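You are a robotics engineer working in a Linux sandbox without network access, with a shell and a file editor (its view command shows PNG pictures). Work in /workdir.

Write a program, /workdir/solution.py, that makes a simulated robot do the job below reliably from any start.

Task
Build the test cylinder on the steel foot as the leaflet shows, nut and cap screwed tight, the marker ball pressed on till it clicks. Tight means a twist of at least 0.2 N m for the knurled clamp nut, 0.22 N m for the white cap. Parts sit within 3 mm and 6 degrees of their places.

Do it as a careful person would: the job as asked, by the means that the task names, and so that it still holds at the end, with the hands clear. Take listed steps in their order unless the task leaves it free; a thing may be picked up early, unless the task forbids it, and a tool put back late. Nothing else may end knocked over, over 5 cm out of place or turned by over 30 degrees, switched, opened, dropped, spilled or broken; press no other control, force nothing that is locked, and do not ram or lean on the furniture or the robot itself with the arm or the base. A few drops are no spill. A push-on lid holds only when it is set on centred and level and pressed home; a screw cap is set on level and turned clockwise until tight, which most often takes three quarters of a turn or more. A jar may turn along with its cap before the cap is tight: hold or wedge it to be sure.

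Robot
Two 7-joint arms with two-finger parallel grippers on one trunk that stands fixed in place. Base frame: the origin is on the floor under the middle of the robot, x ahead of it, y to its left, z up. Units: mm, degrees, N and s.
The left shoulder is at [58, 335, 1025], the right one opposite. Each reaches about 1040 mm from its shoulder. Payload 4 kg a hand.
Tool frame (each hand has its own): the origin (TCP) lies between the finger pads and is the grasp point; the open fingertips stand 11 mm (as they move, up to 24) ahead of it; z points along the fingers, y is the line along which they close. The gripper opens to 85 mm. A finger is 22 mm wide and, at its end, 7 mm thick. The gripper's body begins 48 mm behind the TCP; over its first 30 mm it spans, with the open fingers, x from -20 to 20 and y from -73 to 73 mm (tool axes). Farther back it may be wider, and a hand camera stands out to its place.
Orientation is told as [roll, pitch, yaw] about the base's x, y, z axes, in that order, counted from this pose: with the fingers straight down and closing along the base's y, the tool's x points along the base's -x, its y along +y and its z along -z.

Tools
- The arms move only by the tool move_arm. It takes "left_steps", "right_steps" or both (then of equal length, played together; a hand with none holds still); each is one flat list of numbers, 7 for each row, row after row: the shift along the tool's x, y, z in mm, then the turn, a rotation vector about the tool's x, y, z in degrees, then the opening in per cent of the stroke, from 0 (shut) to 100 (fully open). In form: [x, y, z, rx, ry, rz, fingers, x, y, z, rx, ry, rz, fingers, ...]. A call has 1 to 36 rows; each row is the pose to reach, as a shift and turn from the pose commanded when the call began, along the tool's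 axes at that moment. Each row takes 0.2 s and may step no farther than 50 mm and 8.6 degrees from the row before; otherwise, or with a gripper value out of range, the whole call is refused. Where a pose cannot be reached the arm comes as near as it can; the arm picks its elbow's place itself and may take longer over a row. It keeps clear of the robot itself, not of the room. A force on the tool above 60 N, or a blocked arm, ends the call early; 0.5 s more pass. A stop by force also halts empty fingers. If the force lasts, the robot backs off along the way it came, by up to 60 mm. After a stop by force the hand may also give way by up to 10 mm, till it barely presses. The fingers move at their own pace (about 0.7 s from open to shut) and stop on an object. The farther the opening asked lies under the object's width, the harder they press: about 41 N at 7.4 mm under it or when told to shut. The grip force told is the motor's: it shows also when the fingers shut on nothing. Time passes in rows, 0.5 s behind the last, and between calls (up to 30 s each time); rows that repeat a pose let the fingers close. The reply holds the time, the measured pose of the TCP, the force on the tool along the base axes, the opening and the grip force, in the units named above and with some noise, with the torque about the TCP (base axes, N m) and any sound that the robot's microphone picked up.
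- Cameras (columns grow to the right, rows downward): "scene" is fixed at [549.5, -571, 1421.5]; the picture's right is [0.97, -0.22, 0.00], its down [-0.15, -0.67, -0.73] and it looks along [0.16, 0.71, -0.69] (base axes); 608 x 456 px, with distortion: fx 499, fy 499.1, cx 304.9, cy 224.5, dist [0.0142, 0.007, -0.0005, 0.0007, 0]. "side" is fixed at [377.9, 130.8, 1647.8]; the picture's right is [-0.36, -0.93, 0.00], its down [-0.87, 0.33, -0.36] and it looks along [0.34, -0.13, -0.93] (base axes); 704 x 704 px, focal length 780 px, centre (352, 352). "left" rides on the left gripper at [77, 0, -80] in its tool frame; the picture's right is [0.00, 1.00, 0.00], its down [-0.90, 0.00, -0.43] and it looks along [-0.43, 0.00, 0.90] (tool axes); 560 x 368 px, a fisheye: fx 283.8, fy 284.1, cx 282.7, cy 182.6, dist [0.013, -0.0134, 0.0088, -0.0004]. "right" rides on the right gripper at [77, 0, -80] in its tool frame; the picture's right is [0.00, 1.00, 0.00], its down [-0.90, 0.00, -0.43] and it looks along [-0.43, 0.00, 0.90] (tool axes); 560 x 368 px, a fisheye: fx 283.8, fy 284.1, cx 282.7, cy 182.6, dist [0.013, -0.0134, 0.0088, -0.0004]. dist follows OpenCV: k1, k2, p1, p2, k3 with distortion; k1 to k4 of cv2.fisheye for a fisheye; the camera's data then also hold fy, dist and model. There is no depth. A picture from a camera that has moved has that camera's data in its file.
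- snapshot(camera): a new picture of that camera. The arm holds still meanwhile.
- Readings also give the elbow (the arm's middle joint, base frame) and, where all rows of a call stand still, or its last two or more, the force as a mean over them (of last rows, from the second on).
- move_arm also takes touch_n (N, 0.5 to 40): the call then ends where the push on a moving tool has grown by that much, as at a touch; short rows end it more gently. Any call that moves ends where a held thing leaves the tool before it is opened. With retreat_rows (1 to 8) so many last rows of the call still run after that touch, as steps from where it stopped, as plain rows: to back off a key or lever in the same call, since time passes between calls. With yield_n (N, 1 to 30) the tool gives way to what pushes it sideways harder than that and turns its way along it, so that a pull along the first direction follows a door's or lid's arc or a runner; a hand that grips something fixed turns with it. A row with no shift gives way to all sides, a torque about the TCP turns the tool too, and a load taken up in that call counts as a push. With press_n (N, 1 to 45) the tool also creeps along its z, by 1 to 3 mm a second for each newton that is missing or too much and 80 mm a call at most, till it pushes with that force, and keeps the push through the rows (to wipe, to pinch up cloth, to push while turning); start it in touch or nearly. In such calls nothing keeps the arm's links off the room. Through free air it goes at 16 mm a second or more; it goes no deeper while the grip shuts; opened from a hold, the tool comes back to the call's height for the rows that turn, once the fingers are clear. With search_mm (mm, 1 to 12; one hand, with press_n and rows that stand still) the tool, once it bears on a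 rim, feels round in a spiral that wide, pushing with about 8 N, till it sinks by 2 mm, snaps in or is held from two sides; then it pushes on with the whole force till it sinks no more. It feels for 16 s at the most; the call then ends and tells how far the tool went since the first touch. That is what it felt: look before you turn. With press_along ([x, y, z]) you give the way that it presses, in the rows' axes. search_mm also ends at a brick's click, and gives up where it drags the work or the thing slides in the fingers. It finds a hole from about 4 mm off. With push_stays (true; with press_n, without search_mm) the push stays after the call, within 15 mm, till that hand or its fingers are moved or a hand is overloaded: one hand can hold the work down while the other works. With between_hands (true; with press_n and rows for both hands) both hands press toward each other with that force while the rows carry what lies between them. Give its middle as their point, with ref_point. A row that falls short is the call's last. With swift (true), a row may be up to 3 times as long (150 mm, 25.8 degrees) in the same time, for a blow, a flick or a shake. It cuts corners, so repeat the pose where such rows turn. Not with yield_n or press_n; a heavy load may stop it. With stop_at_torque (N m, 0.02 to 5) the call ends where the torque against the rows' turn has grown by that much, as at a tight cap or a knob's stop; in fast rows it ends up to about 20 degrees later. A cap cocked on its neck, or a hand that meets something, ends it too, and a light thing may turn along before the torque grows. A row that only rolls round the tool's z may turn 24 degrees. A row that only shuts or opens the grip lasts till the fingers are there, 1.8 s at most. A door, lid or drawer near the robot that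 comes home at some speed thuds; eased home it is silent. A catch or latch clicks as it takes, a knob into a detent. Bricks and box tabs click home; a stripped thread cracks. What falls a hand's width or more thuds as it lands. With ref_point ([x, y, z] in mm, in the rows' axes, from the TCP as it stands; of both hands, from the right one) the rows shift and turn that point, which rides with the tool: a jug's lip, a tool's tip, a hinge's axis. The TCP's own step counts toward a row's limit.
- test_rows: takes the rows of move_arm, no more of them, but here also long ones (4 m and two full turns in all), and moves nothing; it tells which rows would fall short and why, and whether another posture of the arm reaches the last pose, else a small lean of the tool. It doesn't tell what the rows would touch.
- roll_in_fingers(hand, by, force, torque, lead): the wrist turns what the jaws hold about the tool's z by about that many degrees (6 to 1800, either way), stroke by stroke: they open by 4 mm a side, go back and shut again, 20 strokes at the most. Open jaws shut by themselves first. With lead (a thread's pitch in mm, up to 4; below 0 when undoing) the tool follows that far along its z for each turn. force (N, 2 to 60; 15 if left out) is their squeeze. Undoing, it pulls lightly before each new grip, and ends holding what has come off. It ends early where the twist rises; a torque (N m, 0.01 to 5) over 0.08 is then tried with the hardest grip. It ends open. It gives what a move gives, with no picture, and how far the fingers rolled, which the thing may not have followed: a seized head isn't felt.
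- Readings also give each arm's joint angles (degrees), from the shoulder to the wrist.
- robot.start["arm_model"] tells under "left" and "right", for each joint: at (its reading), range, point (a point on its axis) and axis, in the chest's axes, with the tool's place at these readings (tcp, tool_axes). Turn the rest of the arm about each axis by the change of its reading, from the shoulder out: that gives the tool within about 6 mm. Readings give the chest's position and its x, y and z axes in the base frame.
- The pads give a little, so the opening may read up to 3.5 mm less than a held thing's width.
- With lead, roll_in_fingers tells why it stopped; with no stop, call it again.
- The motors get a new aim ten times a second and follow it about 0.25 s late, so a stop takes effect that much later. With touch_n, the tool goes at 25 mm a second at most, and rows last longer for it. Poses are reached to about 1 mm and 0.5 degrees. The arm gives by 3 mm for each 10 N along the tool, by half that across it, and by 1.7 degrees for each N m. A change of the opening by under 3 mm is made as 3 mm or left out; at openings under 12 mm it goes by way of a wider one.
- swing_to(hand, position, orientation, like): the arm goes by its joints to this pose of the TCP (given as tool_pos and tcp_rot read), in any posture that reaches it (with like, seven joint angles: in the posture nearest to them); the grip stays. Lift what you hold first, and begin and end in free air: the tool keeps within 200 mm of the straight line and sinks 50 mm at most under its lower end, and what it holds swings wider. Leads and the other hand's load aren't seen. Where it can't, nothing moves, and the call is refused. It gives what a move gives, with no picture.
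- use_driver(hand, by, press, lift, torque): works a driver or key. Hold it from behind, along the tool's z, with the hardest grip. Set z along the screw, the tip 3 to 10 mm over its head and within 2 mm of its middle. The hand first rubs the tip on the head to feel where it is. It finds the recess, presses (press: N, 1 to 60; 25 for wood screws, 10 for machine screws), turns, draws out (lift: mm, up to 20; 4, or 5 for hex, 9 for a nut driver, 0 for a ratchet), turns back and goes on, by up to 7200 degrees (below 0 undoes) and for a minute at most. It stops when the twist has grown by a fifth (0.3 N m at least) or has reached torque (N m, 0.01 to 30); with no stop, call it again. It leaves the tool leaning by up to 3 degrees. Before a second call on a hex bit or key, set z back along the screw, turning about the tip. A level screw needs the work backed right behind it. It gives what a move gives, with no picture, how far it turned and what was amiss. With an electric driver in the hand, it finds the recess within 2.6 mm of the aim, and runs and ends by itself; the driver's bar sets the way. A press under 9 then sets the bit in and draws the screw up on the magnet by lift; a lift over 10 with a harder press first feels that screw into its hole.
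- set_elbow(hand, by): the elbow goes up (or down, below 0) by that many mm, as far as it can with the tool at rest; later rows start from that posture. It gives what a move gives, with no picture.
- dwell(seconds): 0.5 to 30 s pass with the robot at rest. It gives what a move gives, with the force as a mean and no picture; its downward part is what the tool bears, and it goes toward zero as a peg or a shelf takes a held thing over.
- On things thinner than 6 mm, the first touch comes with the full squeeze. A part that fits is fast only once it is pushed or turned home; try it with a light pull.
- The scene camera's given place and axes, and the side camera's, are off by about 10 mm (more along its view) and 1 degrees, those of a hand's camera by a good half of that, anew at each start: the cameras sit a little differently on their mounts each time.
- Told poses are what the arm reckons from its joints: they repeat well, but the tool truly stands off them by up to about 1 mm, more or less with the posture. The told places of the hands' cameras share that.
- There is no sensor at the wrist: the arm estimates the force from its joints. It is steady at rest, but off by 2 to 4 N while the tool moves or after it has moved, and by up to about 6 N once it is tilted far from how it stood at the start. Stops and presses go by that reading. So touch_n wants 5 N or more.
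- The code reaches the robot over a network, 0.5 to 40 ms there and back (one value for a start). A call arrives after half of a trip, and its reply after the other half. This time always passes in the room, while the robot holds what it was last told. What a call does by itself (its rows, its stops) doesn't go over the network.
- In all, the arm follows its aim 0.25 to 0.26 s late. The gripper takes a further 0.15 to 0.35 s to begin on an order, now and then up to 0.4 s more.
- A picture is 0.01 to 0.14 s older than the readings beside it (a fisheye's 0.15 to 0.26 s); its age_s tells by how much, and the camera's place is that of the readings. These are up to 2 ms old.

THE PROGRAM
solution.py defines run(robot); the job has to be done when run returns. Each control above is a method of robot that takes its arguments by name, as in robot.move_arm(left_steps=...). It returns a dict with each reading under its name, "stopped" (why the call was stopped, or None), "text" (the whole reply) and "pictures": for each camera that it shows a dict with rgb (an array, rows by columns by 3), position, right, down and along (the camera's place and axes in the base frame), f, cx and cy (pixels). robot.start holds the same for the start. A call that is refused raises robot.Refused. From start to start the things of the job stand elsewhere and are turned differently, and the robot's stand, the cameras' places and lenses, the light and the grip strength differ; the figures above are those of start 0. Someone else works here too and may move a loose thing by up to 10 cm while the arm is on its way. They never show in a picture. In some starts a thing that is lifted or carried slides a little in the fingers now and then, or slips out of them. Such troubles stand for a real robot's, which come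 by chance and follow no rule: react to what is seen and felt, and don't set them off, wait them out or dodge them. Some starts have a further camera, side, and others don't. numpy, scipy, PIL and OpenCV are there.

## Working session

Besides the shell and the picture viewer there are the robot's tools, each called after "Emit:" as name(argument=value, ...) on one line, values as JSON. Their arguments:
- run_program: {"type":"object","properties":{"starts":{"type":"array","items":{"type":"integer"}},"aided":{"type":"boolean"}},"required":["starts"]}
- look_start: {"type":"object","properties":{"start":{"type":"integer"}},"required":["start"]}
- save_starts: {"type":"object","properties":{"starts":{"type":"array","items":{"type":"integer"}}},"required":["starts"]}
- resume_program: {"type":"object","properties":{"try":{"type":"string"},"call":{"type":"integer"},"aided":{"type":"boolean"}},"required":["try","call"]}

Start 0 reads:
time_s: 0.0
left_tool_pos: [535.2, 248.0, 994.5]
left_tcp_rot: [0.0, 0.0, 0.0]
left_force: [0.0, 0.0, 0.0]
left_torque: [0.0, 0.0, 0.0]
left_width: 85.2
left_gripper_force: 0.0
left_joint angles: [-25.7, 41.7, -67.4, 81.0, 38.3, 82.2, 138.7]
left_elbow: [305.1, 458.0, 1342.8]
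right_tool_pos: [435.5, -148.7, 1099.0]
right_tcp_rot: [0.0, 0.0, -0.2]
right_force: [0.0, 0.0, 0.0]
right_torque: [0.0, 0.0, 0.0]
right_width: 85.2
right_gripper_force: 0.0
right_joint angles: [-3.0, 18.6, -41.0, 79.1, 12.1, 86.7, 142.6]
right_elbow: [188.8, -344.0, 1424.8]
chest position: [0.1, 0.1, 1024.8]
chest axes: [[1.0, -0.0004, 0.0], [0.0004, 1.0, 0.0], [0.0, 0.0, 1.0]]
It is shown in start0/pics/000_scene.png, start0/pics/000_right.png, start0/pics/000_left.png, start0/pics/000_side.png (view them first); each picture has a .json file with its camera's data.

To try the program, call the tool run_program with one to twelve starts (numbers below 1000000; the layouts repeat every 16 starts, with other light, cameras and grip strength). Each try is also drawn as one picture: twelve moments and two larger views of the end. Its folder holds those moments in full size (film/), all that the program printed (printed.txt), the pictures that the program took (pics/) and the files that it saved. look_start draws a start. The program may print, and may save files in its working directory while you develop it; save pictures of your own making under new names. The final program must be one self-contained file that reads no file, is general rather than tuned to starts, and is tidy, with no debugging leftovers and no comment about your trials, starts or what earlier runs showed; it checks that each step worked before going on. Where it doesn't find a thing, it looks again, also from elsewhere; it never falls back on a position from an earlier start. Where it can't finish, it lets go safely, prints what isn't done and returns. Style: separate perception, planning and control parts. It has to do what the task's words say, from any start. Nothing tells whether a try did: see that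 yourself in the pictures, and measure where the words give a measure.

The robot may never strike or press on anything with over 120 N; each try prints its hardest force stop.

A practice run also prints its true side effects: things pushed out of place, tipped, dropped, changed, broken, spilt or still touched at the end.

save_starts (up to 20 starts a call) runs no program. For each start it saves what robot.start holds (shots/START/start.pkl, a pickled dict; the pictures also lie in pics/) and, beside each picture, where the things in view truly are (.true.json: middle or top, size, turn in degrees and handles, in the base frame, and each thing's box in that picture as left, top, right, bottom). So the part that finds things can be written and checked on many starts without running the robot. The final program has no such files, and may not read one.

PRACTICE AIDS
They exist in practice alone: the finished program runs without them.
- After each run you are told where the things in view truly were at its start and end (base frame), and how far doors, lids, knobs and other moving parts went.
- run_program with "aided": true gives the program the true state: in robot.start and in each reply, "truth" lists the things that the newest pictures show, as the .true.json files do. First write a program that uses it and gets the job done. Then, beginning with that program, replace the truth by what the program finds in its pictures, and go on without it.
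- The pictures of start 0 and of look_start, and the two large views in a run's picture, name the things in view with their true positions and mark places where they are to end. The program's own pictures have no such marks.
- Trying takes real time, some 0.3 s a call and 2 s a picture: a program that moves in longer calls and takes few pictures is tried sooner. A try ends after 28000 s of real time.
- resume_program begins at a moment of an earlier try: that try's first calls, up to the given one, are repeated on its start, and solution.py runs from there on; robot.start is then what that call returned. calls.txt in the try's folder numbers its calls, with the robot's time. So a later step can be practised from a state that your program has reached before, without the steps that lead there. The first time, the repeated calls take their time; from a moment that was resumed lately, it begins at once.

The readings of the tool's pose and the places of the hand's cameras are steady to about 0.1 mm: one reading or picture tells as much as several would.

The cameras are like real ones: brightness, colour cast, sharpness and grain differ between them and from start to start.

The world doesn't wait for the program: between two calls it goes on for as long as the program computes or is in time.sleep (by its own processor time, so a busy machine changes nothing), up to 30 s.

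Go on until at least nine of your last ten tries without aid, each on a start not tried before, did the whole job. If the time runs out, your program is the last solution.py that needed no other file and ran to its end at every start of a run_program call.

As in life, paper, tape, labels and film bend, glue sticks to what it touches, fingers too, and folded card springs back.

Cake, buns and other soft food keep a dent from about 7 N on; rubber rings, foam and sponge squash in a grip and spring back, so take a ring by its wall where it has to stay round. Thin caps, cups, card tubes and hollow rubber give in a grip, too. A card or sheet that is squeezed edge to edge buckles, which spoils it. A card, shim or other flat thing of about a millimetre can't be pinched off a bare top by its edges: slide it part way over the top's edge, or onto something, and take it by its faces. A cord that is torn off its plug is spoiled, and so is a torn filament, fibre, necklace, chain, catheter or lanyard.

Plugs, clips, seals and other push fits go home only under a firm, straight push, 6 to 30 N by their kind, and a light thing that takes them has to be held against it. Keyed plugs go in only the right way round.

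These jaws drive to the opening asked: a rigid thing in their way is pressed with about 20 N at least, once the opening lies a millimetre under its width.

```bash
cd /workdir; ls -laR . | head -60; nproc; free -g; python3 -c "import cv2, scipy, numpy; print(cv2.__version__, scipy.__version__, numpy.__version__)"; cat start0/pics/*.json
```

```text
.:
total 16
drwxr-xr-x  4 agent agent 4096 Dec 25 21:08 .
drwxr-xr-x 22 root  root  4096 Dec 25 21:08 ..
drwxr-xr-x  2 agent agent 4096 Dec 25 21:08 pics
drwxr-xr-x  3 agent agent 4096 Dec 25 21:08 start0

./pics:
total 8
drwxr-xr-x 2 agent agent 4096 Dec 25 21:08 .
drwxr-xr-x 4 agent agent 4096 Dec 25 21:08 ..

./start0:
total 12
drwxr-xr-x 3 agent agent 4096 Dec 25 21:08 .
drwxr-xr-x 4 agent agent 4096 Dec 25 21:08 ..
drwxr-xr-x 2 agent agent 4096 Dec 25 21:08 pics

./start0/pics:
total 1548
drwxr-xr-x 2 agent agent   4096 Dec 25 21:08 .
drwxr-xr-x 3 agent agent   4096 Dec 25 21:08 ..
-rw-r--r-- 1 agent agent    270 Jan  1  1970 000_left.json
-rw-r--r-- 1 agent agent 282342 Jan  1  1970 000_left.png
-rw-r--r-- 1 agent agent    271 Jan  1  1970 000_right.json
-rw-r--r-- 1 agent agent 277843 Jan  1  1970 000_right.png
-rw-r--r-- 1 agent agent    274 Jan  1  1970 000_scene.json
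-rw-r--r-- 1 agent agent 317122 Jan  1  1970 000_scene.png
-rw-r--r-- 1 agent agent    197 Jan  1  1970 000_side.json
-rw-r--r-- 1 agent agent 675929 Jan  1  1970 000_side.png
2
               total        used        free      shared  buff/cache   available
Mem:               3           0           3           0           0           3
Swap:              0           0           0
4.12.0 1.16.1 2.3.5
{"position": [458.6, 248.6, 1074.5], "right": [0.0008, 1.0, 0.0003], "down": [0.9029, -0.0009, 0.4298], "along": [0.4298, -0.0002, -0.9029], "f": 283.8, "cx": 282.7, "cy": 182.6, "fy": 284.1, "dist": [0.013, -0.0134, 0.0088, -0.0004], "model": "fisheye", "age_s": 0.222}{"position": [358.5, -149.2, 1178.3], "right": [0.0031, 1.0, 0.0001], "down": [0.9024, -0.0028, 0.4308], "along": [0.4307, -0.0013, -0.9025], "f": 283.8, "cx": 282.7, "cy": 182.6, "fy": 284.1, "dist": [0.013, -0.0134, 0.0088, -0.0004], "model": "fisheye", "age_s": 0.211}{"position": [549.5, -571.0, 1421.5], "right": [0.9746, -0.2238, 0.0], "down": [-0.1536, -0.6689, -0.7273], "along": [0.1628, 0.7089, -0.6863], "f": 499.0, "cx": 304.9, "cy": 224.5, "fy": 499.1, "dist": [0.0142, 0.007, -0.0005, 0.0007, 0], "model": "radial", "age_s": 0.039}{"position": [377.9, 130.8, 1647.8], "right": [-0.3578, -0.9338, 0.0], "down": [-0.8698, 0.3332, -0.3639], "along": [0.3398, -0.1302, -0.9315], "f": 780.5, "cx": 352.0, "cy": 352.0, "age_s": 0.033}
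```

View /workdir/start0/pics/000_scene.png

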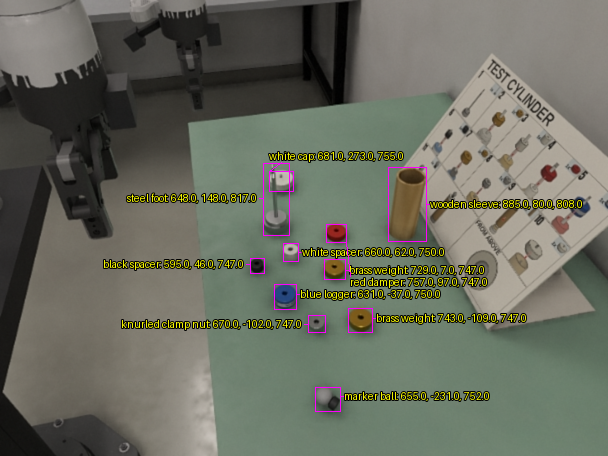

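View /workdir/start0/pics/000_side.png

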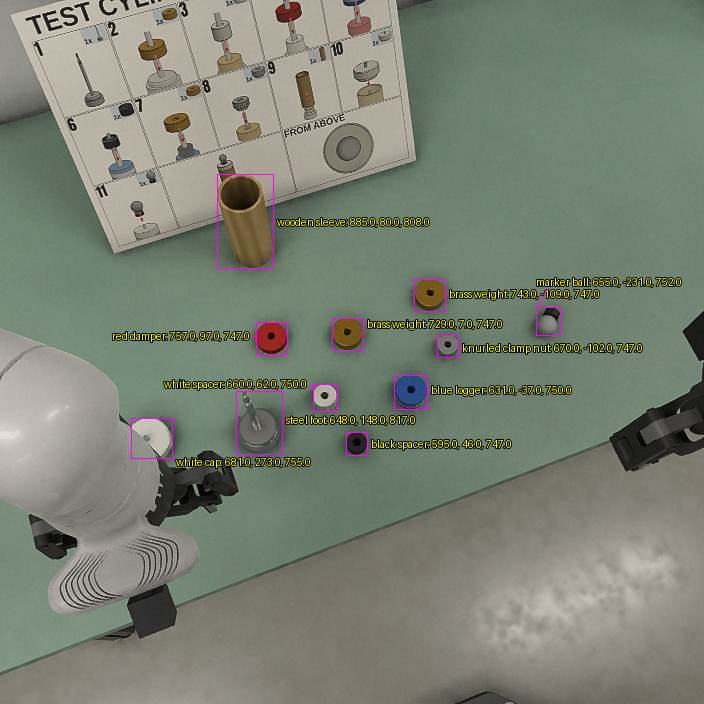

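View /workdir/start0/pics/000_left.png

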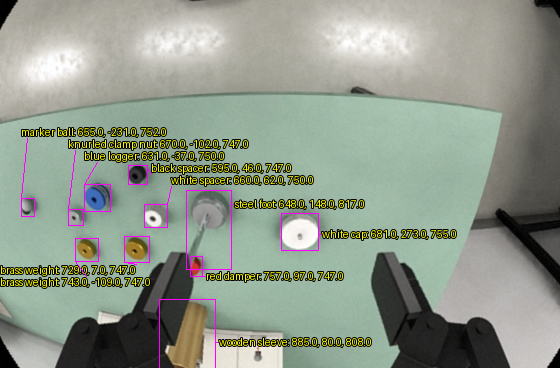

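View /workdir/start0/pics/000_right.png

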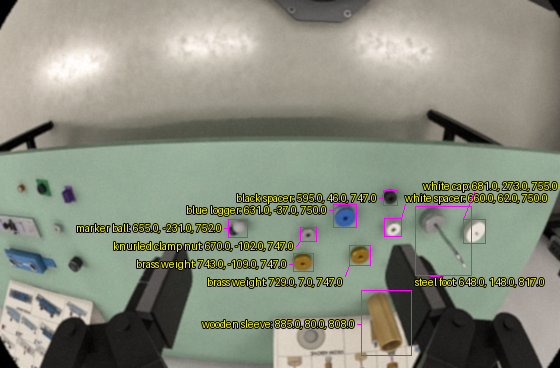

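Emit:
save_starts(starts=[0,1,2,3,4,5,6,7,8,9,10,11,12,13,14,15])

```text
shots/0: start.pkl, pics/000_scene.true.json, pics/000_right.true.json, pics/000_left.true.json, pics/000_side.true.json
shots/1: start.pkl, pics/000_scene.true.json, pics/000_right.true.json, pics/000_left.true.json, pics/000_side.true.json
shots/2: start.pkl, pics/000_scene.true.json, pics/000_right.true.json, pics/000_left.true.json, pics/000_side.true.json
shots/3: start.pkl, pics/000_scene.true.json, pics/000_right.true.json, pics/000_left.true.json, pics/000_side.true.json
shots/4: start.pkl, pics/000_scene.true.json, pics/000_right.true.json, pics/000_left.true.json, pics/000_side.true.json
shots/5: start.pkl, pics/000_scene.true.json, pics/000_right.true.json, pics/000_left.true.json, pics/000_side.true.json
shots/6: start.pkl, pics/000_scene.true.json, pics/000_right.true.json, pics/000_left.true.json, pics/000_side.true.json
shots/7: start.pkl, pics/000_scene.true.json, pics/000_right.true.json, pics/000_left.true.json, pics/000_side.true.json
shots/8: start.pkl, pics/000_scene.true.json, pics/000_right.true.json, pics/000_left.true.json, pics/000_side.true.json
shots/9: start.pkl, pics/000_scene.true.json, pics/000_right.true.json, pics/000_left.true.json, pics/000_side.true.json
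shots/10: start.pkl, pics/000_scene.true.json, pics/000_right.true.json, pics/000_left.true.json, pics/000_side.true.json
shots/11: start.pkl, pics/000_scene.true.json, pics/000_right.true.json, pics/000_left.true.json, pics/000_side.true.json
shots/12: start.pkl, pics/000_scene.true.json, pics/000_right.true.json, pics/000_left.true.json, pics/000_side.true.json
shots/13: start.pkl, pics/000_scene.true.json, pics/000_right.true.json, pics/000_left.true.json, pics/000_side.true.json
shots/14: start.pkl, pics/000_scene.true.json, pics/000_right.true.json, pics/000_left.true.json, pics/000_side.true.json
shots/15: start.pkl, pics/000_scene.true.json, pics/000_right.true.json, pics/000_left.true.json, pics/000_side.true.json
```

```bash
cd /workdir; python3 -c "
from PIL import Image
im=Image.open('start0/pics/000_side.png').crop((0,0,440,270)).resize((1760,1080),Image.LANCZOS); im.save('/tmp/a.png')"; pip list 2>/dev/null
```

```text
(no output)
```

View /tmp/a.png

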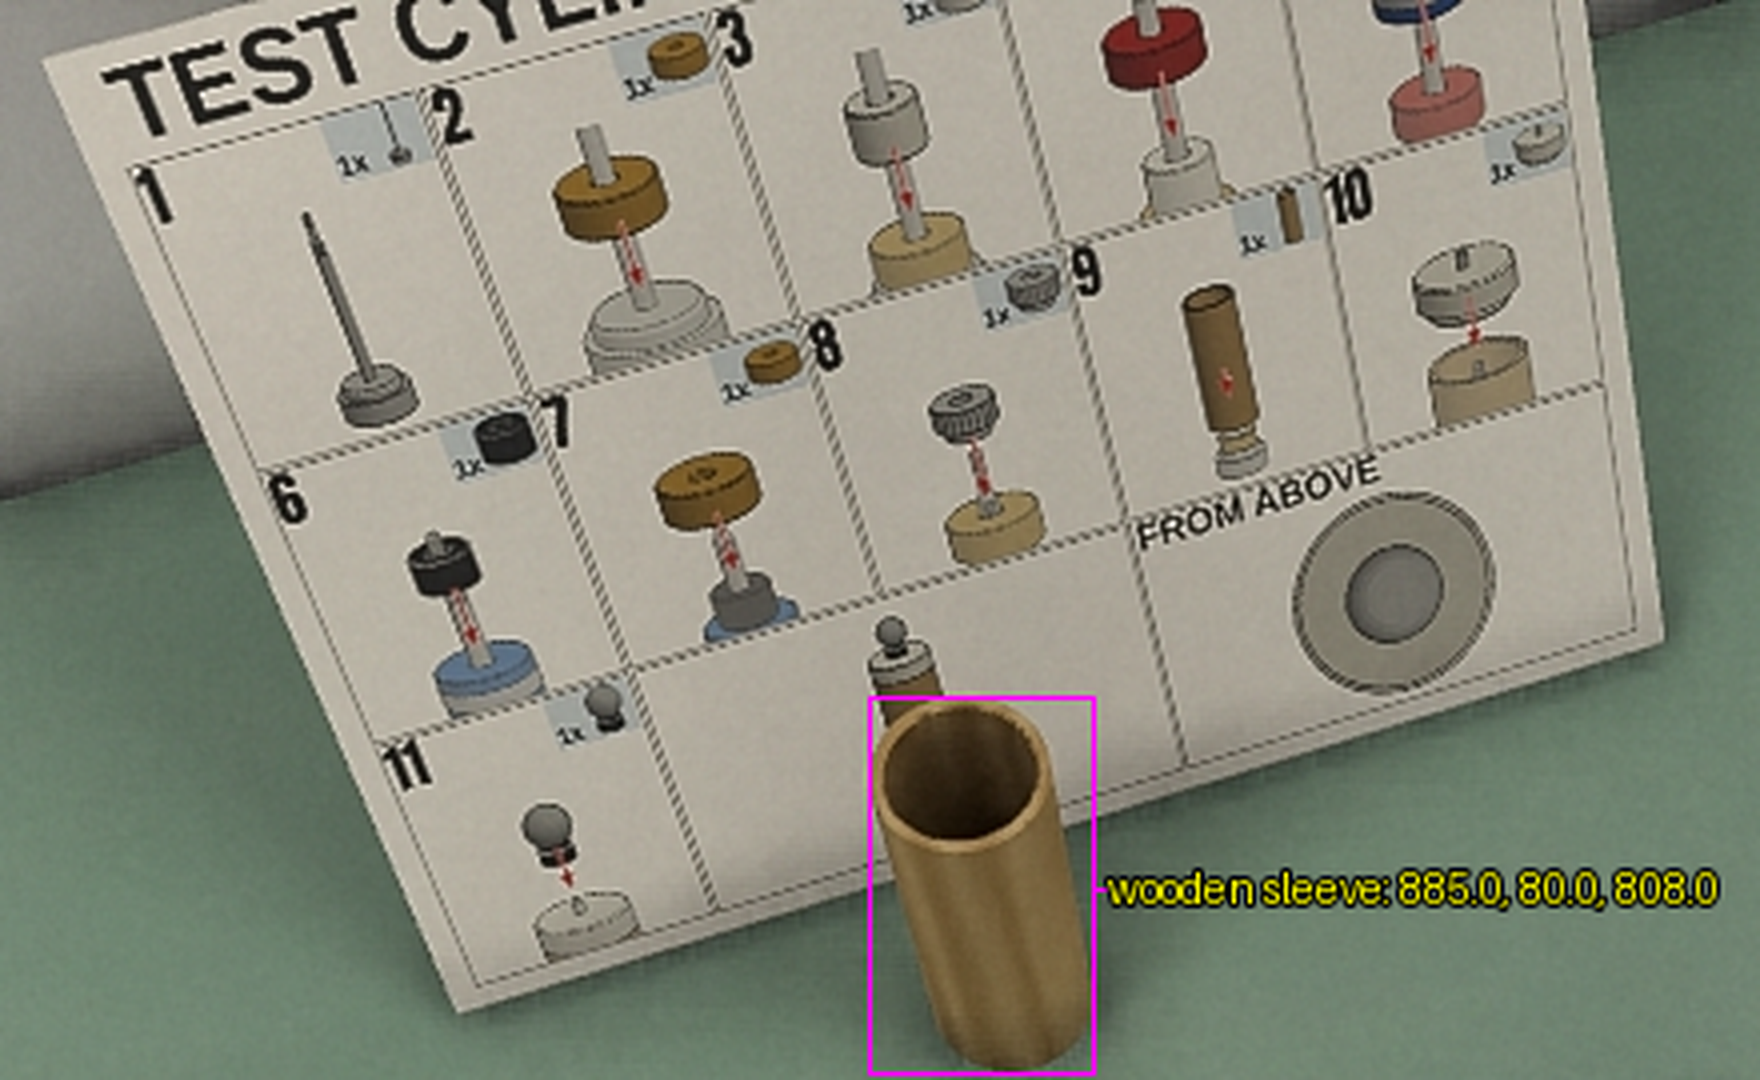

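```bash
cd /workdir; ls -R shots/0; cat shots/0/pics/000_scene.true.json; echo; python3 -c "
import pickle
s=pickle.load(open('shots/0/start.pkl','rb'))
for k,v in s.items():
    if k=='pictures':
        for c,p in v.items(): print(c,{a:(b if a!='rgb' else b.shape) for a,b in p.items()})
    else: print(k,v)
"
python3 -c "
from PIL import Image
for name,rng in (('a',range(0,6)),('b',range(6,12)),('c',range(12,16))):
    W=Image.new('RGB',(608*3,456*2))
    for i,s in enumerate(rng):
        W.paste(Image.open(f'shots/{s}/pics/000_scene.png'),(608*(i%3),456*(i//3)))
    W.save(f'/tmp/{name}.png')
"
```

```text
shots/0:
pics
start.pkl

shots/0/pics:
000_left.json
000_left.png
000_left.true.json
000_right.json
000_right.png
000_right.true.json
000_scene.json
000_scene.png
000_scene.true.json
000_side.json
000_side.png
000_side.true.json
{"time_s": 0.0, "things": [{"name": "steel foot", "centre": [648.0, 148.0, 817.0], "size": [52.0, 52.0, 153.0], "yaw": 130.0, "tilt": 0, "foot_top_z": [740.0, 893.0], "box": [263, 163, 289, 235]}, {"name": "brass weight", "centre": [729.0, 7.0, 747.0], "size": [38.0, 38.0, 15.0], "yaw": -65.0, "tilt": 0, "foot_top_z": [740.0, 755.0], "box": [324, 259, 345, 279]}, {"name": "white spacer", "centre": [660.0, 62.0, 750.0], "size": [28.0, 28.0, 20.0], "yaw": 167.0, "tilt": 0, "foot_top_z": [740.0, 760.0], "box": [283, 243, 298, 261]}, {"name": "red damper", "centre": [757.0, 97.0, 747.0], "size": [38.0, 38.0, 14.0], "yaw": -140.0, "tilt": 0, "foot_top_z": [740.0, 754.0], "box": [326, 224, 346, 242]}, {"name": "blue logger", "centre": [631.0, -37.0, 750.0], "size": [38.0, 38.0, 20.0], "yaw": -18.0, "tilt": 0, "foot_top_z": [740.0, 760.0], "box": [274, 284, 296, 309]}, {"name": "black spacer", "centre": [595.0, 46.0, 747.0], "size": [24.0, 24.0,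 15.0], "yaw": -153.0, "tilt": 0, "foot_top_z": [740.0, 755.0], "box": [250, 258, 264, 273]}, {"name": "brass weight", "centre": [743.0, -109.0, 747.0], "size": [38.0, 38.0, 15.0], "yaw": -175.0, "tilt": 0, "foot_top_z": [740.0, 755.0], "box": [348, 308, 372, 332]}, {"name": "wooden sleeve", "centre": [885.0, 80.0, 808.0], "size": [52.0, 52.0, 136.0], "yaw": -164.0, "tilt": 0, "foot_top_z": [740.0, 876.0], "box": [388, 167, 426, 241]}, {"name": "knurled clamp nut", "centre": [670.0, -102.0, 747.0], "size": [26.0, 26.0, 15.0], "yaw": -149.0, "tilt": 0, "foot_top_z": [740.0, 755.0], "box": [308, 315, 325, 332]}, {"name": "white cap", "centre": [681.0, 273.0, 755.0], "size": [52.0, 52.0, 30.0], "yaw": 77.0, "tilt": 0, "foot_top_z": [740.0, 770.0], "box": [269, 171, 293, 191]}, {"name": "marker ball", "centre": [655.0, -231.0, 752.0], "size": [25.0, 25.0, 35.0], "yaw": -47.0, "tilt": 82, "foot_top_z": [737.0, 767.0], "box": [315, 387, 340, 411]}]}
stopped None
text time_s: 0.0
left_tool_pos: [535.2, 248.0, 994.5]
left_tcp_rot: [0.0, 0.0, 0.0]
left_force: [0.0, 0.0, 0.0]
left_torque: [0.0, 0.0, 0.0]
left_width: 85.2
left_gripper_force: 0.0
left_joint angles: [-25.7, 41.7, -67.4, 81.0, 38.3, 82.2, 138.7]
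left_elbow: [305.1, 458.0, 1342.8]
right_tool_pos: [435.5, -148.7, 1099.0]
right_tcp_rot: [0.0, 0.0, -0.2]
right_force: [0.0, 0.0, 0.0]
right_torque: [0.0, 0.0, 0.0]
right_width: 85.2
right_gripper_force: 0.0
right_joint angles: [-3.0, 18.6, -41.0, 79.1, 12.1, 86.7, 142.6]
right_elbow: [188.8, -344.0, 1424.8]
chest position: [0.1, 0.1, 1024.8]
chest axes: [[1.0, -0.0004, 0.0], [0.0004, 1.0, 0.0], [0.0, 0.0, 1.0]]
time_s 0.0
left_tool_pos [535.2, 248.0, 994.5]
left_tcp_rot [0.0, 0.0, 0.0]
left_force [0.0, 0.0, 0.0]
left_torque [0.0, 0.0, 0.0]
left_width 85.2
left_gripper_force 0.0
left_joint angles [-25.7, 41.7, -67.4, 81.0, 38.3, 82.2, 138.7]
left_elbow [305.1, 458.0, 1342.8]
right_tool_pos [435.5, -148.7, 1099.0]
right_tcp_rot [0.0, 0.0, -0.2]
right_force [0.0, 0.0, 0.0]
right_torque [0.0, 0.0, 0.0]
right_width 85.2
right_gripper_force 0.0
right_joint angles [-3.0, 18.6, -41.0, 79.1, 12.1, 86.7, 142.6]
right_elbow [188.8, -344.0, 1424.8]
chest position [0.1, 0.1, 1024.8]
chest axes [[1.0, -0.0004, 0.0], [0.0004, 1.0, 0.0], [0.0, 0.0, 1.0]]
scene {'position': array([ 549.5, -571. , 1421.5]), 'right': array([ 0.9746, -0.2238,  0.    ]), 'down': array([-0.1536, -0.6689, -0.7273]), 'along': array([ 0.1628,  0.7089, -0.6863]), 'f': 499.0, 'cx': 304.9, 'cy': 224.5, 'fy': 499.1, 'dist': array([ 0.0142,  0.007 , -0.0005,  0.0007,  0.    ]), 'model': 'radial', 'age_s': 0.039, 'rgb': (456, 608, 3)}
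right {'position': array([ 358.5, -149.2, 1178.3]), 'right': array([3.1e-03, 1.0e+00, 1.0e-04]), 'down': array([ 0.9024, -0.0028,  0.4308]), 'along': array([ 0.4307, -0.0013, -0.9025]), 'f': 283.8, 'cx': 282.7, 'cy': 182.6, 'fy': 284.1, 'dist': array([ 0.013 , -0.0134,  0.0088, -0.0004]), 'model': 'fisheye', 'age_s': 0.211, 'rgb': (368, 560, 3)}
left {'position': array([ 458.6,  248.6, 1074.5]), 'right': array([8.e-04, 1.e+00, 3.e-04]), 'down': array([ 9.029e-01, -9.000e-04,  4.298e-01]), 'along': array([ 4.298e-01, -2.000e-04, -9.029e-01]), 'f': 283.8, 'cx': 282.7, 'cy': 182.6, 'fy': 284.1, 'dist': array([ 0.013 , -0.0134,  0.0088, -0.0004]), 'model': 'fisheye', 'age_s': 0.222, 'rgb': (368, 560, 3)}
side {'position': array([ 377.9,  130.8, 1647.8]), 'right': array([-0.3578, -0.9338,  0.    ]), 'down': array([-0.8698,  0.3332, -0.3639]), 'along': array([ 0.3398, -0.1302, -0.9315]), 'f': 780.5, 'cx': 352.0, 'cy': 352.0, 'age_s': 0.033, 'rgb': (704, 704, 3)}
arm_model {'left': {'at': [-25.72, 41.75, -67.43, 80.98, 38.35, 82.24, 138.74], 'range': [[-175.0, 175.0], [-126.0, 126.0], [-175.0, 175.0], [2.0, 145.0], [-175.0, 175.0], [-117.0, 117.0], [-175.0, 175.0]], 'point': [[60.0, 330.0, -128.4], [57.7, 334.8, 0.0], [181.1, 401.4, 157.0], [304.4, 458.0, 317.8], [456.7, 317.7, 293.5], [535.5, 248.3, 279.2], [535.3, 248.2, 111.7]], 'axis': [[0.0, 0.0, -1.0], [-0.4339, 0.9009, 0.0], [0.5999, 0.2889, 0.7461], [0.4541, 0.6448, -0.6149], [0.7446, -0.6536, -0.1354], [0.6597, 0.7516, -0.0002], [-0.0005, 0.0002, -1.0]], 'slides': [False, False, False, False, False, False, False], 'tcp': [535.2, 248.3, -30.3], 'tool_axes': [[-1.0, 0.0003, 0.0005], [0.0003, 1.0, 0.0002], [-0.0005, 0.0002, -1.0]]}, 'right': {'at': [-2.97, 18.59, -41.01, 79.09, 12.11, 86.74, 142.63], 'range': [[-175.0, 175.0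], [-126.0, 126.0], [-175.0, 175.0], [2.0, 145.0], [-175.0, 175.0], [-117.0, 117.0], [-175.0, 175.0]], 'point': [[60.0, -330.0, -128.4], [59.7, -335.4, 0.0], [126.4, -345.2, 199.4], [189.6, -343.7, 400.2], [351.6, -212.8, 389.7], [435.7, -148.7, 383.7], [435.7, -148.6, 216.2]], 'axis': [[0.0, 0.0, 1.0], [0.0519, 0.9987, 0.0], [-0.3183, 0.0165, -0.9479], [-0.582, 0.7859, 0.2091], [-0.7951, -0.6039, 0.0567], [-0.6048, 0.7963, -0.0003], [-0.0004, 0.0001, 1.0]], 'slides': [False, False, False, False, False, False, False], 'tcp': [435.7, -148.6, 74.2], 'tool_axes': [[-1.0, 0.0026, -0.0004], [0.0026, 1.0, -0.0001], [0.0004, -0.0001, -1.0]]}}
```

View /tmp/a.png

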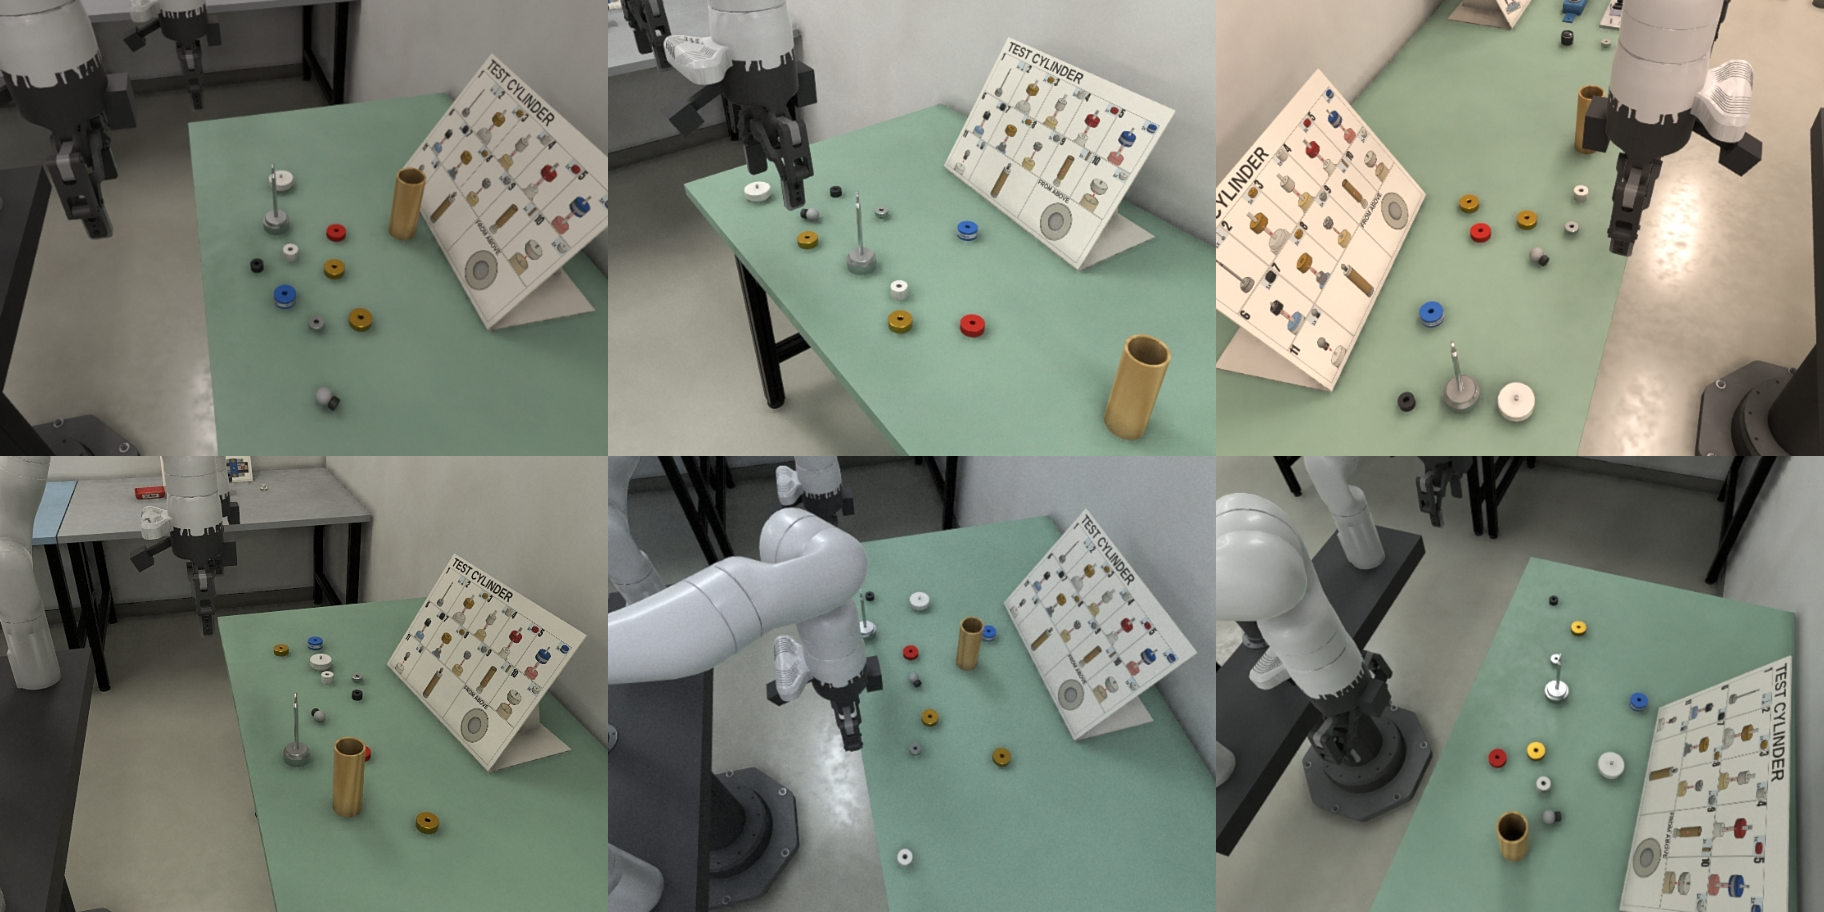

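View /tmp/b.png

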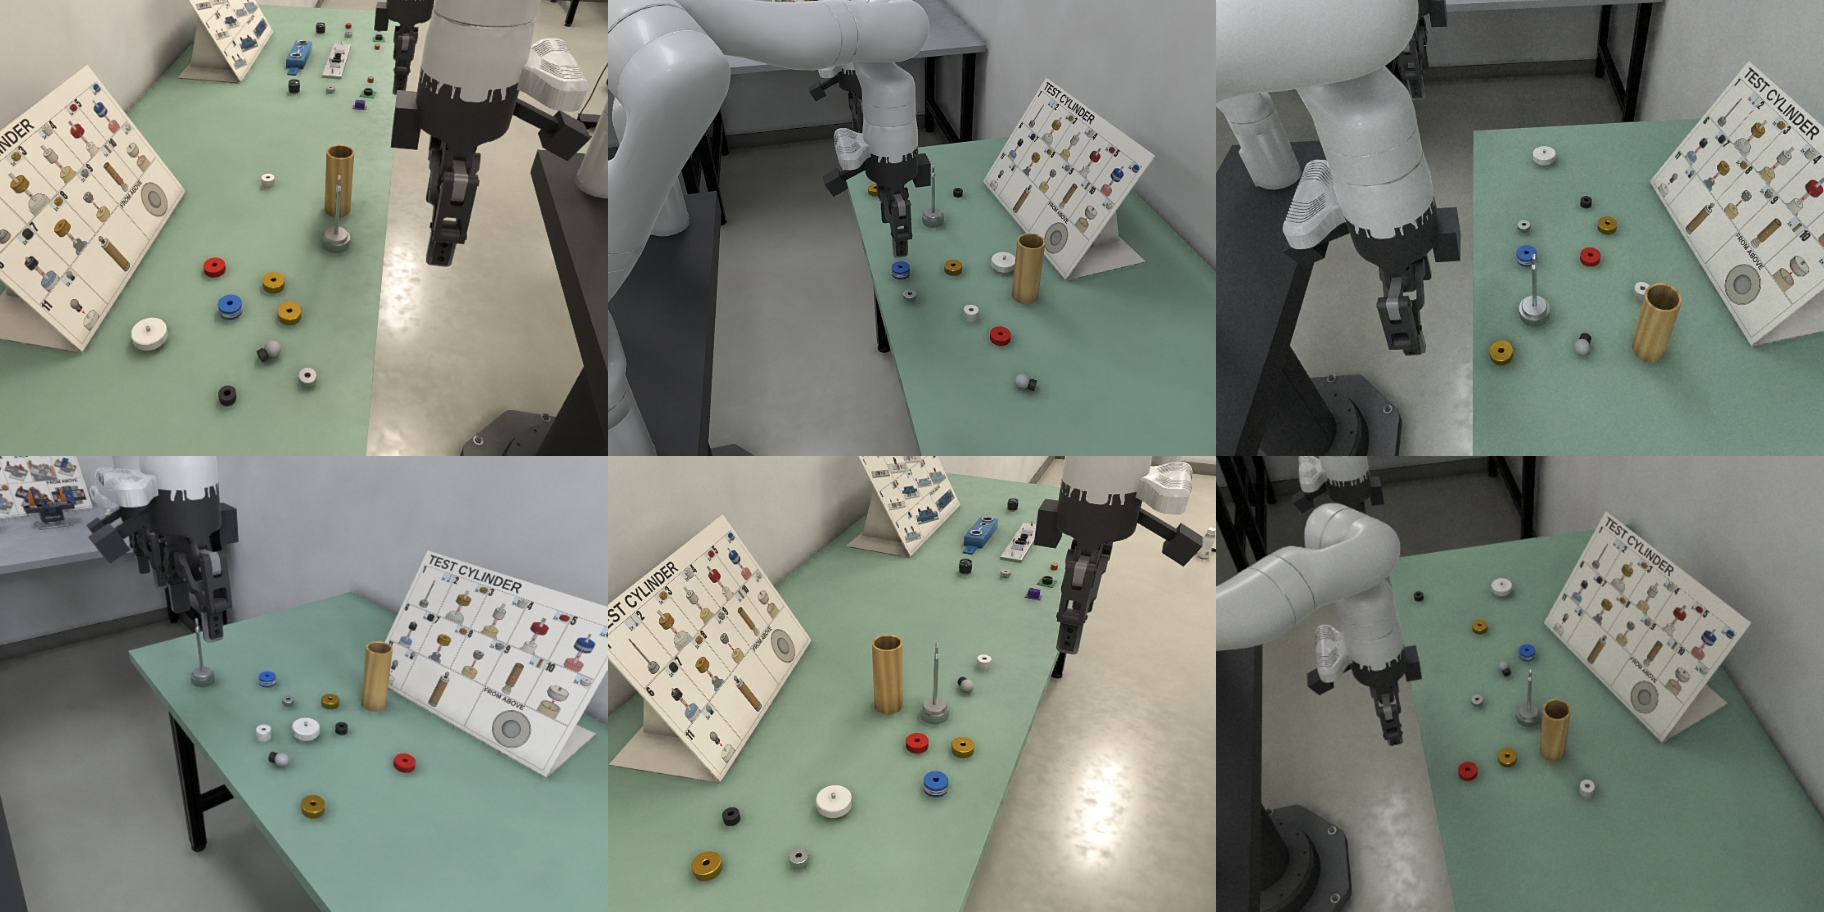

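View /tmp/c.png

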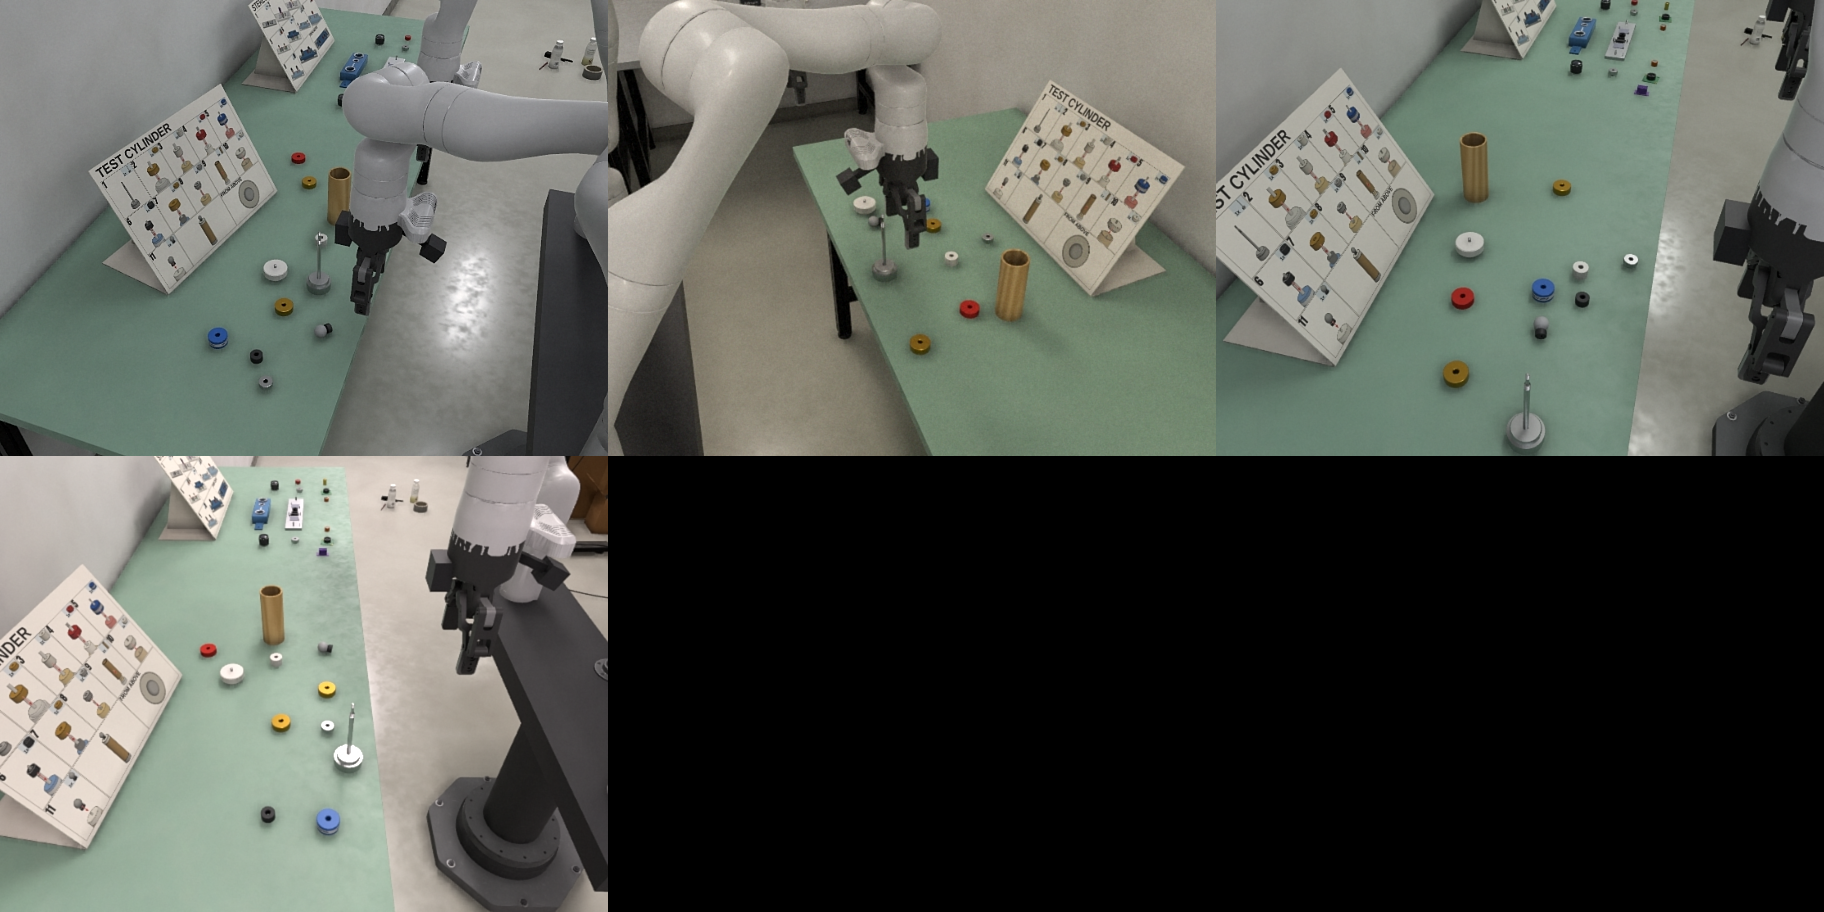

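```bash
cd /workdir; cat > /tmp/tab.py <<'E'
import json,glob,pickle
import numpy as np
for s in range(16):
    T={}
    for f in glob.glob(f'shots/{s}/pics/*.true.json'):
        for t in json.load(open(f))['things']:
            T[(t['name'],tuple(t['centre']))]=t
    st=pickle.load(open(f'shots/{s}/start.pkl','rb'))
    print('==',s,list(st['pictures']),st['left_tool_pos'],st['left_tcp_rot'],st['right_tool_pos'],st['right_tcp_rot'],st['chest position'], st['chest axes'][0])
    print('  '+'; '.join(f"{k[0].split()[-1][:5] if 'spacer' not in k[0] else k[0][:5]} {t['centre'][0]:.0f},{t['centre'][1]:.0f},{t['centre'][2]:.0f}"+(f" t{t['tilt']} y{t['yaw']}" if t['tilt'] else '') for k,t in sorted(T.items())))
E
python3 /tmp/tab.py
python3 -c "
from PIL import Image
for name,rng in (('a',range(0,6)),):
    W=Image.new('RGB',(560*3,368*4))
    for i,s in enumerate(rng):
        for j,c in enumerate(('left','right')):
            k=2*i+j
            W.paste(Image.open(f'shots/{s}/pics/000_{c}.png'),(560*(k%3),368*(k//3)))
    W.save(f'/tmp/{name}.png')
"
```

```text
== 0 ['scene', 'right', 'left', 'side'] [535.2, 248.0, 994.5] [0.0, 0.0, 0.0] [435.5, -148.7, 1099.0] [0.0, 0.0, -0.2] [0.1, 0.1, 1024.8] [1.0, -0.0004, 0.0]
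  black 595,46,747; logge 631,-37,750; weigh 729,7,747; weigh 743,-109,747; nut 670,-102,747; ball 655,-231,752 t82 y-47.0; dampe 757,97,747; foot 648,148,817; cap 681,273,755; white 660,62,750; sleev 885,80,808
== 1 ['scene', 'right', 'left', 'side'] [450.9, 304.1, 1091.5] [0.0, -0.1, 0.1] [450.2, -94.6, 1063.3] [0.0, 0.0, -0.1] [0.1, -0.0, 1025.0] [1.0, -0.0004, 0.0]
  black 732,295,747; logge 857,26,750; weigh 605,181,747; weigh 618,-91,747; nut 764,174,747; ball 648,247,752 t82 y121.0; dampe 703,-164,747; foot 650,67,817; cap 601,382,755; white 658,-33,750; sleev 749,-411,808
== 2 ['scene', 'right', 'left', 'side'] [491.4, 348.0, 1097.1] [0.0, 0.0, 0.0] [451.9, -83.7, 1066.5] [0.0, 0.0, 0.0] [0.1, 0.1, 1024.8] [1.0, -0.0004, 0.0]
  black 745,470,747; logge 771,324,750; weigh 689,78,747; weigh 808,71,747; nut 605,74,747; ball 642,158,752 t82 y155.0; dampe 761,133,747; foot 674,436,817; cap 594,424,755; white 610,-18,750; sleev 636,-172,808
== 3 ['scene', 'right', 'left', 'side'] [486.8, 241.2, 1028.3] [0.0, -0.1, 0.0] [441.9, -127.6, 1086.9] [0.0, 0.0, -0.1] [0.1, -0.1, 1024.7] [1.0, -0.0004, 0.0]
  black 764,99,747; logge 725,348,750; weigh 635,335,747; weigh 772,-302,747; nut 784,166,747; ball 661,36,752 t82 y104.0; dampe 714,-100,747; foot 591,-80,817; cap 716,249,755; white 716,180,750; sleev 652,-229,808
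== 4 ['scene', 'right', 'left', 'side'] [512.8, 179.7, 1016.5] [0.0, 0.0, -0.1] [490.6, -234.8, 1038.9] [0.0, -0.1, -0.1] [0.1, -0.0, 1024.8] [1.0, -0.0004, 0.0]
  black 590,295,747; logge 859,101,750; weigh 658,-102,747; weigh 782,-227,747; nut 609,-170,747; ball 647,4,752 t82 y-71.0; dampe 656,86,747; foot 560,176,817; cap 715,243,755; white 540,-383,750; sleev 783,34,808
== 5 ['scene', 'right', 'left', 'side'] [423.6, 178.5, 1090.5] [0.0, 0.0, -0.1] [479.5, -255.9, 1043.8] [0.0, -0.1, -0.1] [-0.0, 0.1, 1024.9] [1.0, -0.0004, 0.0]
  black 604,326,747; logge 865,89,750; weigh 684,-93,747; weigh 688,253,747; nut 661,144,747; ball 752,-214,752 t82 y24.0; dampe 613,-131,747; foot 686,58,817; cap 838,-78,755; white 719,-158,750; sleev 701,-285,808
== 6 ['scene', 'right', 'left', 'side'] [457.6, 294.1, 1080.5] [0.0, -0.1, 0.0] [502.5, -207.4, 1003.6] [0.1, -0.1, -0.1] [-0.0, -0.3, 1024.9] [1.0, -0.0004, 0.0]
  black 690,304,747; logge 732,149,750; weigh 636,143,747; weigh 676,81,747; nut 587,257,747; ball 649,223,752 t82 y42.0; dampe 786,62,747; foot 586,-45,817; cap 836,226,755; white 753,-211,750; sleev 596,-150,808
== 7 ['scene', 'right', 'left', 'side'] [509.5, 187.7, 995.0] [0.0, 0.1, -0.1] [498.8, -215.4, 1022.8] [0.0, -0.1, 0.0] [0.1, -0.0, 1024.8] [1.0, -0.0004, 0.0]
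  black 758,297,747; logge 554,25,750; weigh 559,360,747; weigh 664,10,747; nut 555,-57,747; ball 695,-319,752 t82 y-33.0; dampe 693,-203,747; foot 668,198,817; cap 771,-5,755; white 658,-135,750; sleev 781,-101,808
== 8 ['scene', 'right', 'left', 'side'] [440.7, 130.2, 1075.9] [-0.1, 0.0, -0.1] [464.0, -283.2, 1042.3] [0.0, 0.0, -0.1] [0.1, 0.1, 1024.8] [1.0, -0.0004, 0.0]
  black 732,179,747; logge 597,37,750; weigh 541,-164,747; weigh 763,107,747; nut 597,117,747; ball 673,-162,752 t82 y63.0; dampe 716,27,747; foot 601,-89,817; cap 660,338,755; white 792,-63,750; sleev 779,-170,808
== 9 ['scene', 'right', 'left', 'side'] [520.6, 271.7, 994.2] [0.0, 0.0, 0.0] [438.5, -139.0, 1092.3] [0.0, 0.0, -0.1] [-0.1, -0.0, 1024.7] [1.0, -0.0004, 0.0]
  black 738,-63,747; logge 706,164,750; weigh 576,-197,747; weigh 774,22,747; nut 700,70,747; ball 588,-76,752 t82 y116.0; dampe 771,-202,747; foot 590,249,817; cap 674,-33,755; white 603,5,750; sleev 850,-27,808
== 10 ['scene', 'right', 'left', 'side'] [430.9, 160.5, 1099.4] [0.0, 0.0, 0.0] [437.0, -143.6, 1052.9] [0.1, -0.1, -0.2] [0.0, -0.1, 1024.8] [1.0, -0.0004, 0.0]
  black 849,289,747; logge 596,118,750; weigh 584,20,747; weigh 828,373,747; nut 720,317,747; ball 631,-143,752 t82 y-46.0; dampe 658,39,747; foot 659,-50,817; cap 722,212,755; white 621,-230,750; sleev 746,-44,808
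== 11 ['scene', 'right', 'left', 'side'] [451.3, 89.2, 1075.4] [-0.1, 0.0, 0.0] [452.0, -301.7, 1043.9] [0.0, 0.0, -0.1] [-0.1, -0.0, 1024.7] [1.0, -0.0004, 0.0]
  black 556,296,747; logge 767,41,750; weigh 653,-226,747; weigh 681,153,747; nut 626,-70,747; ball 706,6,752 t82 y-83.0; dampe 570,-238,747; foot 722,-134,817; cap 765,275,755; white 783,-334,750; sleev 747,-229,808
== 12 ['scene', 'right', 'left', 'side'] [457.8, 293.3, 1023.1] [0.0, 0.0, 0.1] [447.6, -105.4, 1035.7] [0.0, 0.0, 0.0] [-0.0, -0.2, 1024.7] [1.0, 0.0, 0.0]
  black 666,274,747; logge 752,258,750; weigh 661,139,747; weigh 750,-286,747; nut 626,324,747; ball 566,176,752 t82 y-129.0; dampe 815,-385,747; foot 614,54,817; cap 714,50,755; white 650,-78,750; sleev 639,-175,808
== 13 ['scene', 'right', 'left', 'side'] [469.0, 353.7, 1046.3] [-0.1, -0.1, 0.0] [533.3, -104.3, 1003.9] [0.0, 0.0, 0.0] [-0.2, -0.1, 1024.8] [1.0, -0.0004, 0.0]
  black 780,417,747; logge 721,273,750; weigh 557,-131,747; weigh 715,192,747; nut 810,104,747; ball 597,248,752 t82 y-12.0; dampe 679,-80,747; foot 562,81,817; cap 593,316,755; white 705,66,750; sleev 749,-107,808
== 14 ['scene', 'right', 'left', 'side'] [430.3, 456.0, 1075.8] [0.0, 0.0, -0.1] [374.9, -27.6, 1081.3] [0.0, -0.1, 0.0] [0.1, 0.2, 1024.9] [1.0, -0.0004, 0.0]
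  black 605,191,747; logge 673,192,750; weigh 706,-94,747; weigh 757,385,747; nut 539,79,747; ball 657,268,752 t82 y102.0; dampe 799,245,747; foot 633,445,817; cap 829,126,755; white 621,129,750; sleev 872,-28,808
== 15 ['scene', 'right', 'left', 'side'] [432.1, 329.7, 1073.0] [0.1, 0.0, -0.1] [476.3, -558.3, 1087.7] [-0.1, 0.0, 0.0] [-0.0, 0.1, 1024.8] [1.0, -0.0004, 0.0]
  black 690,380,747; logge 590,392,750; weigh 588,75,747; weigh 681,173,747; nut 588,184,747; ball 592,-68,752 t82 y172.0; modul 595,-555,749; dampe 868,-57,747; board 580,-640,747; foot 551,262,817; cap 798,33,755; white 704,-21,750; sleev 717,-115,808
```

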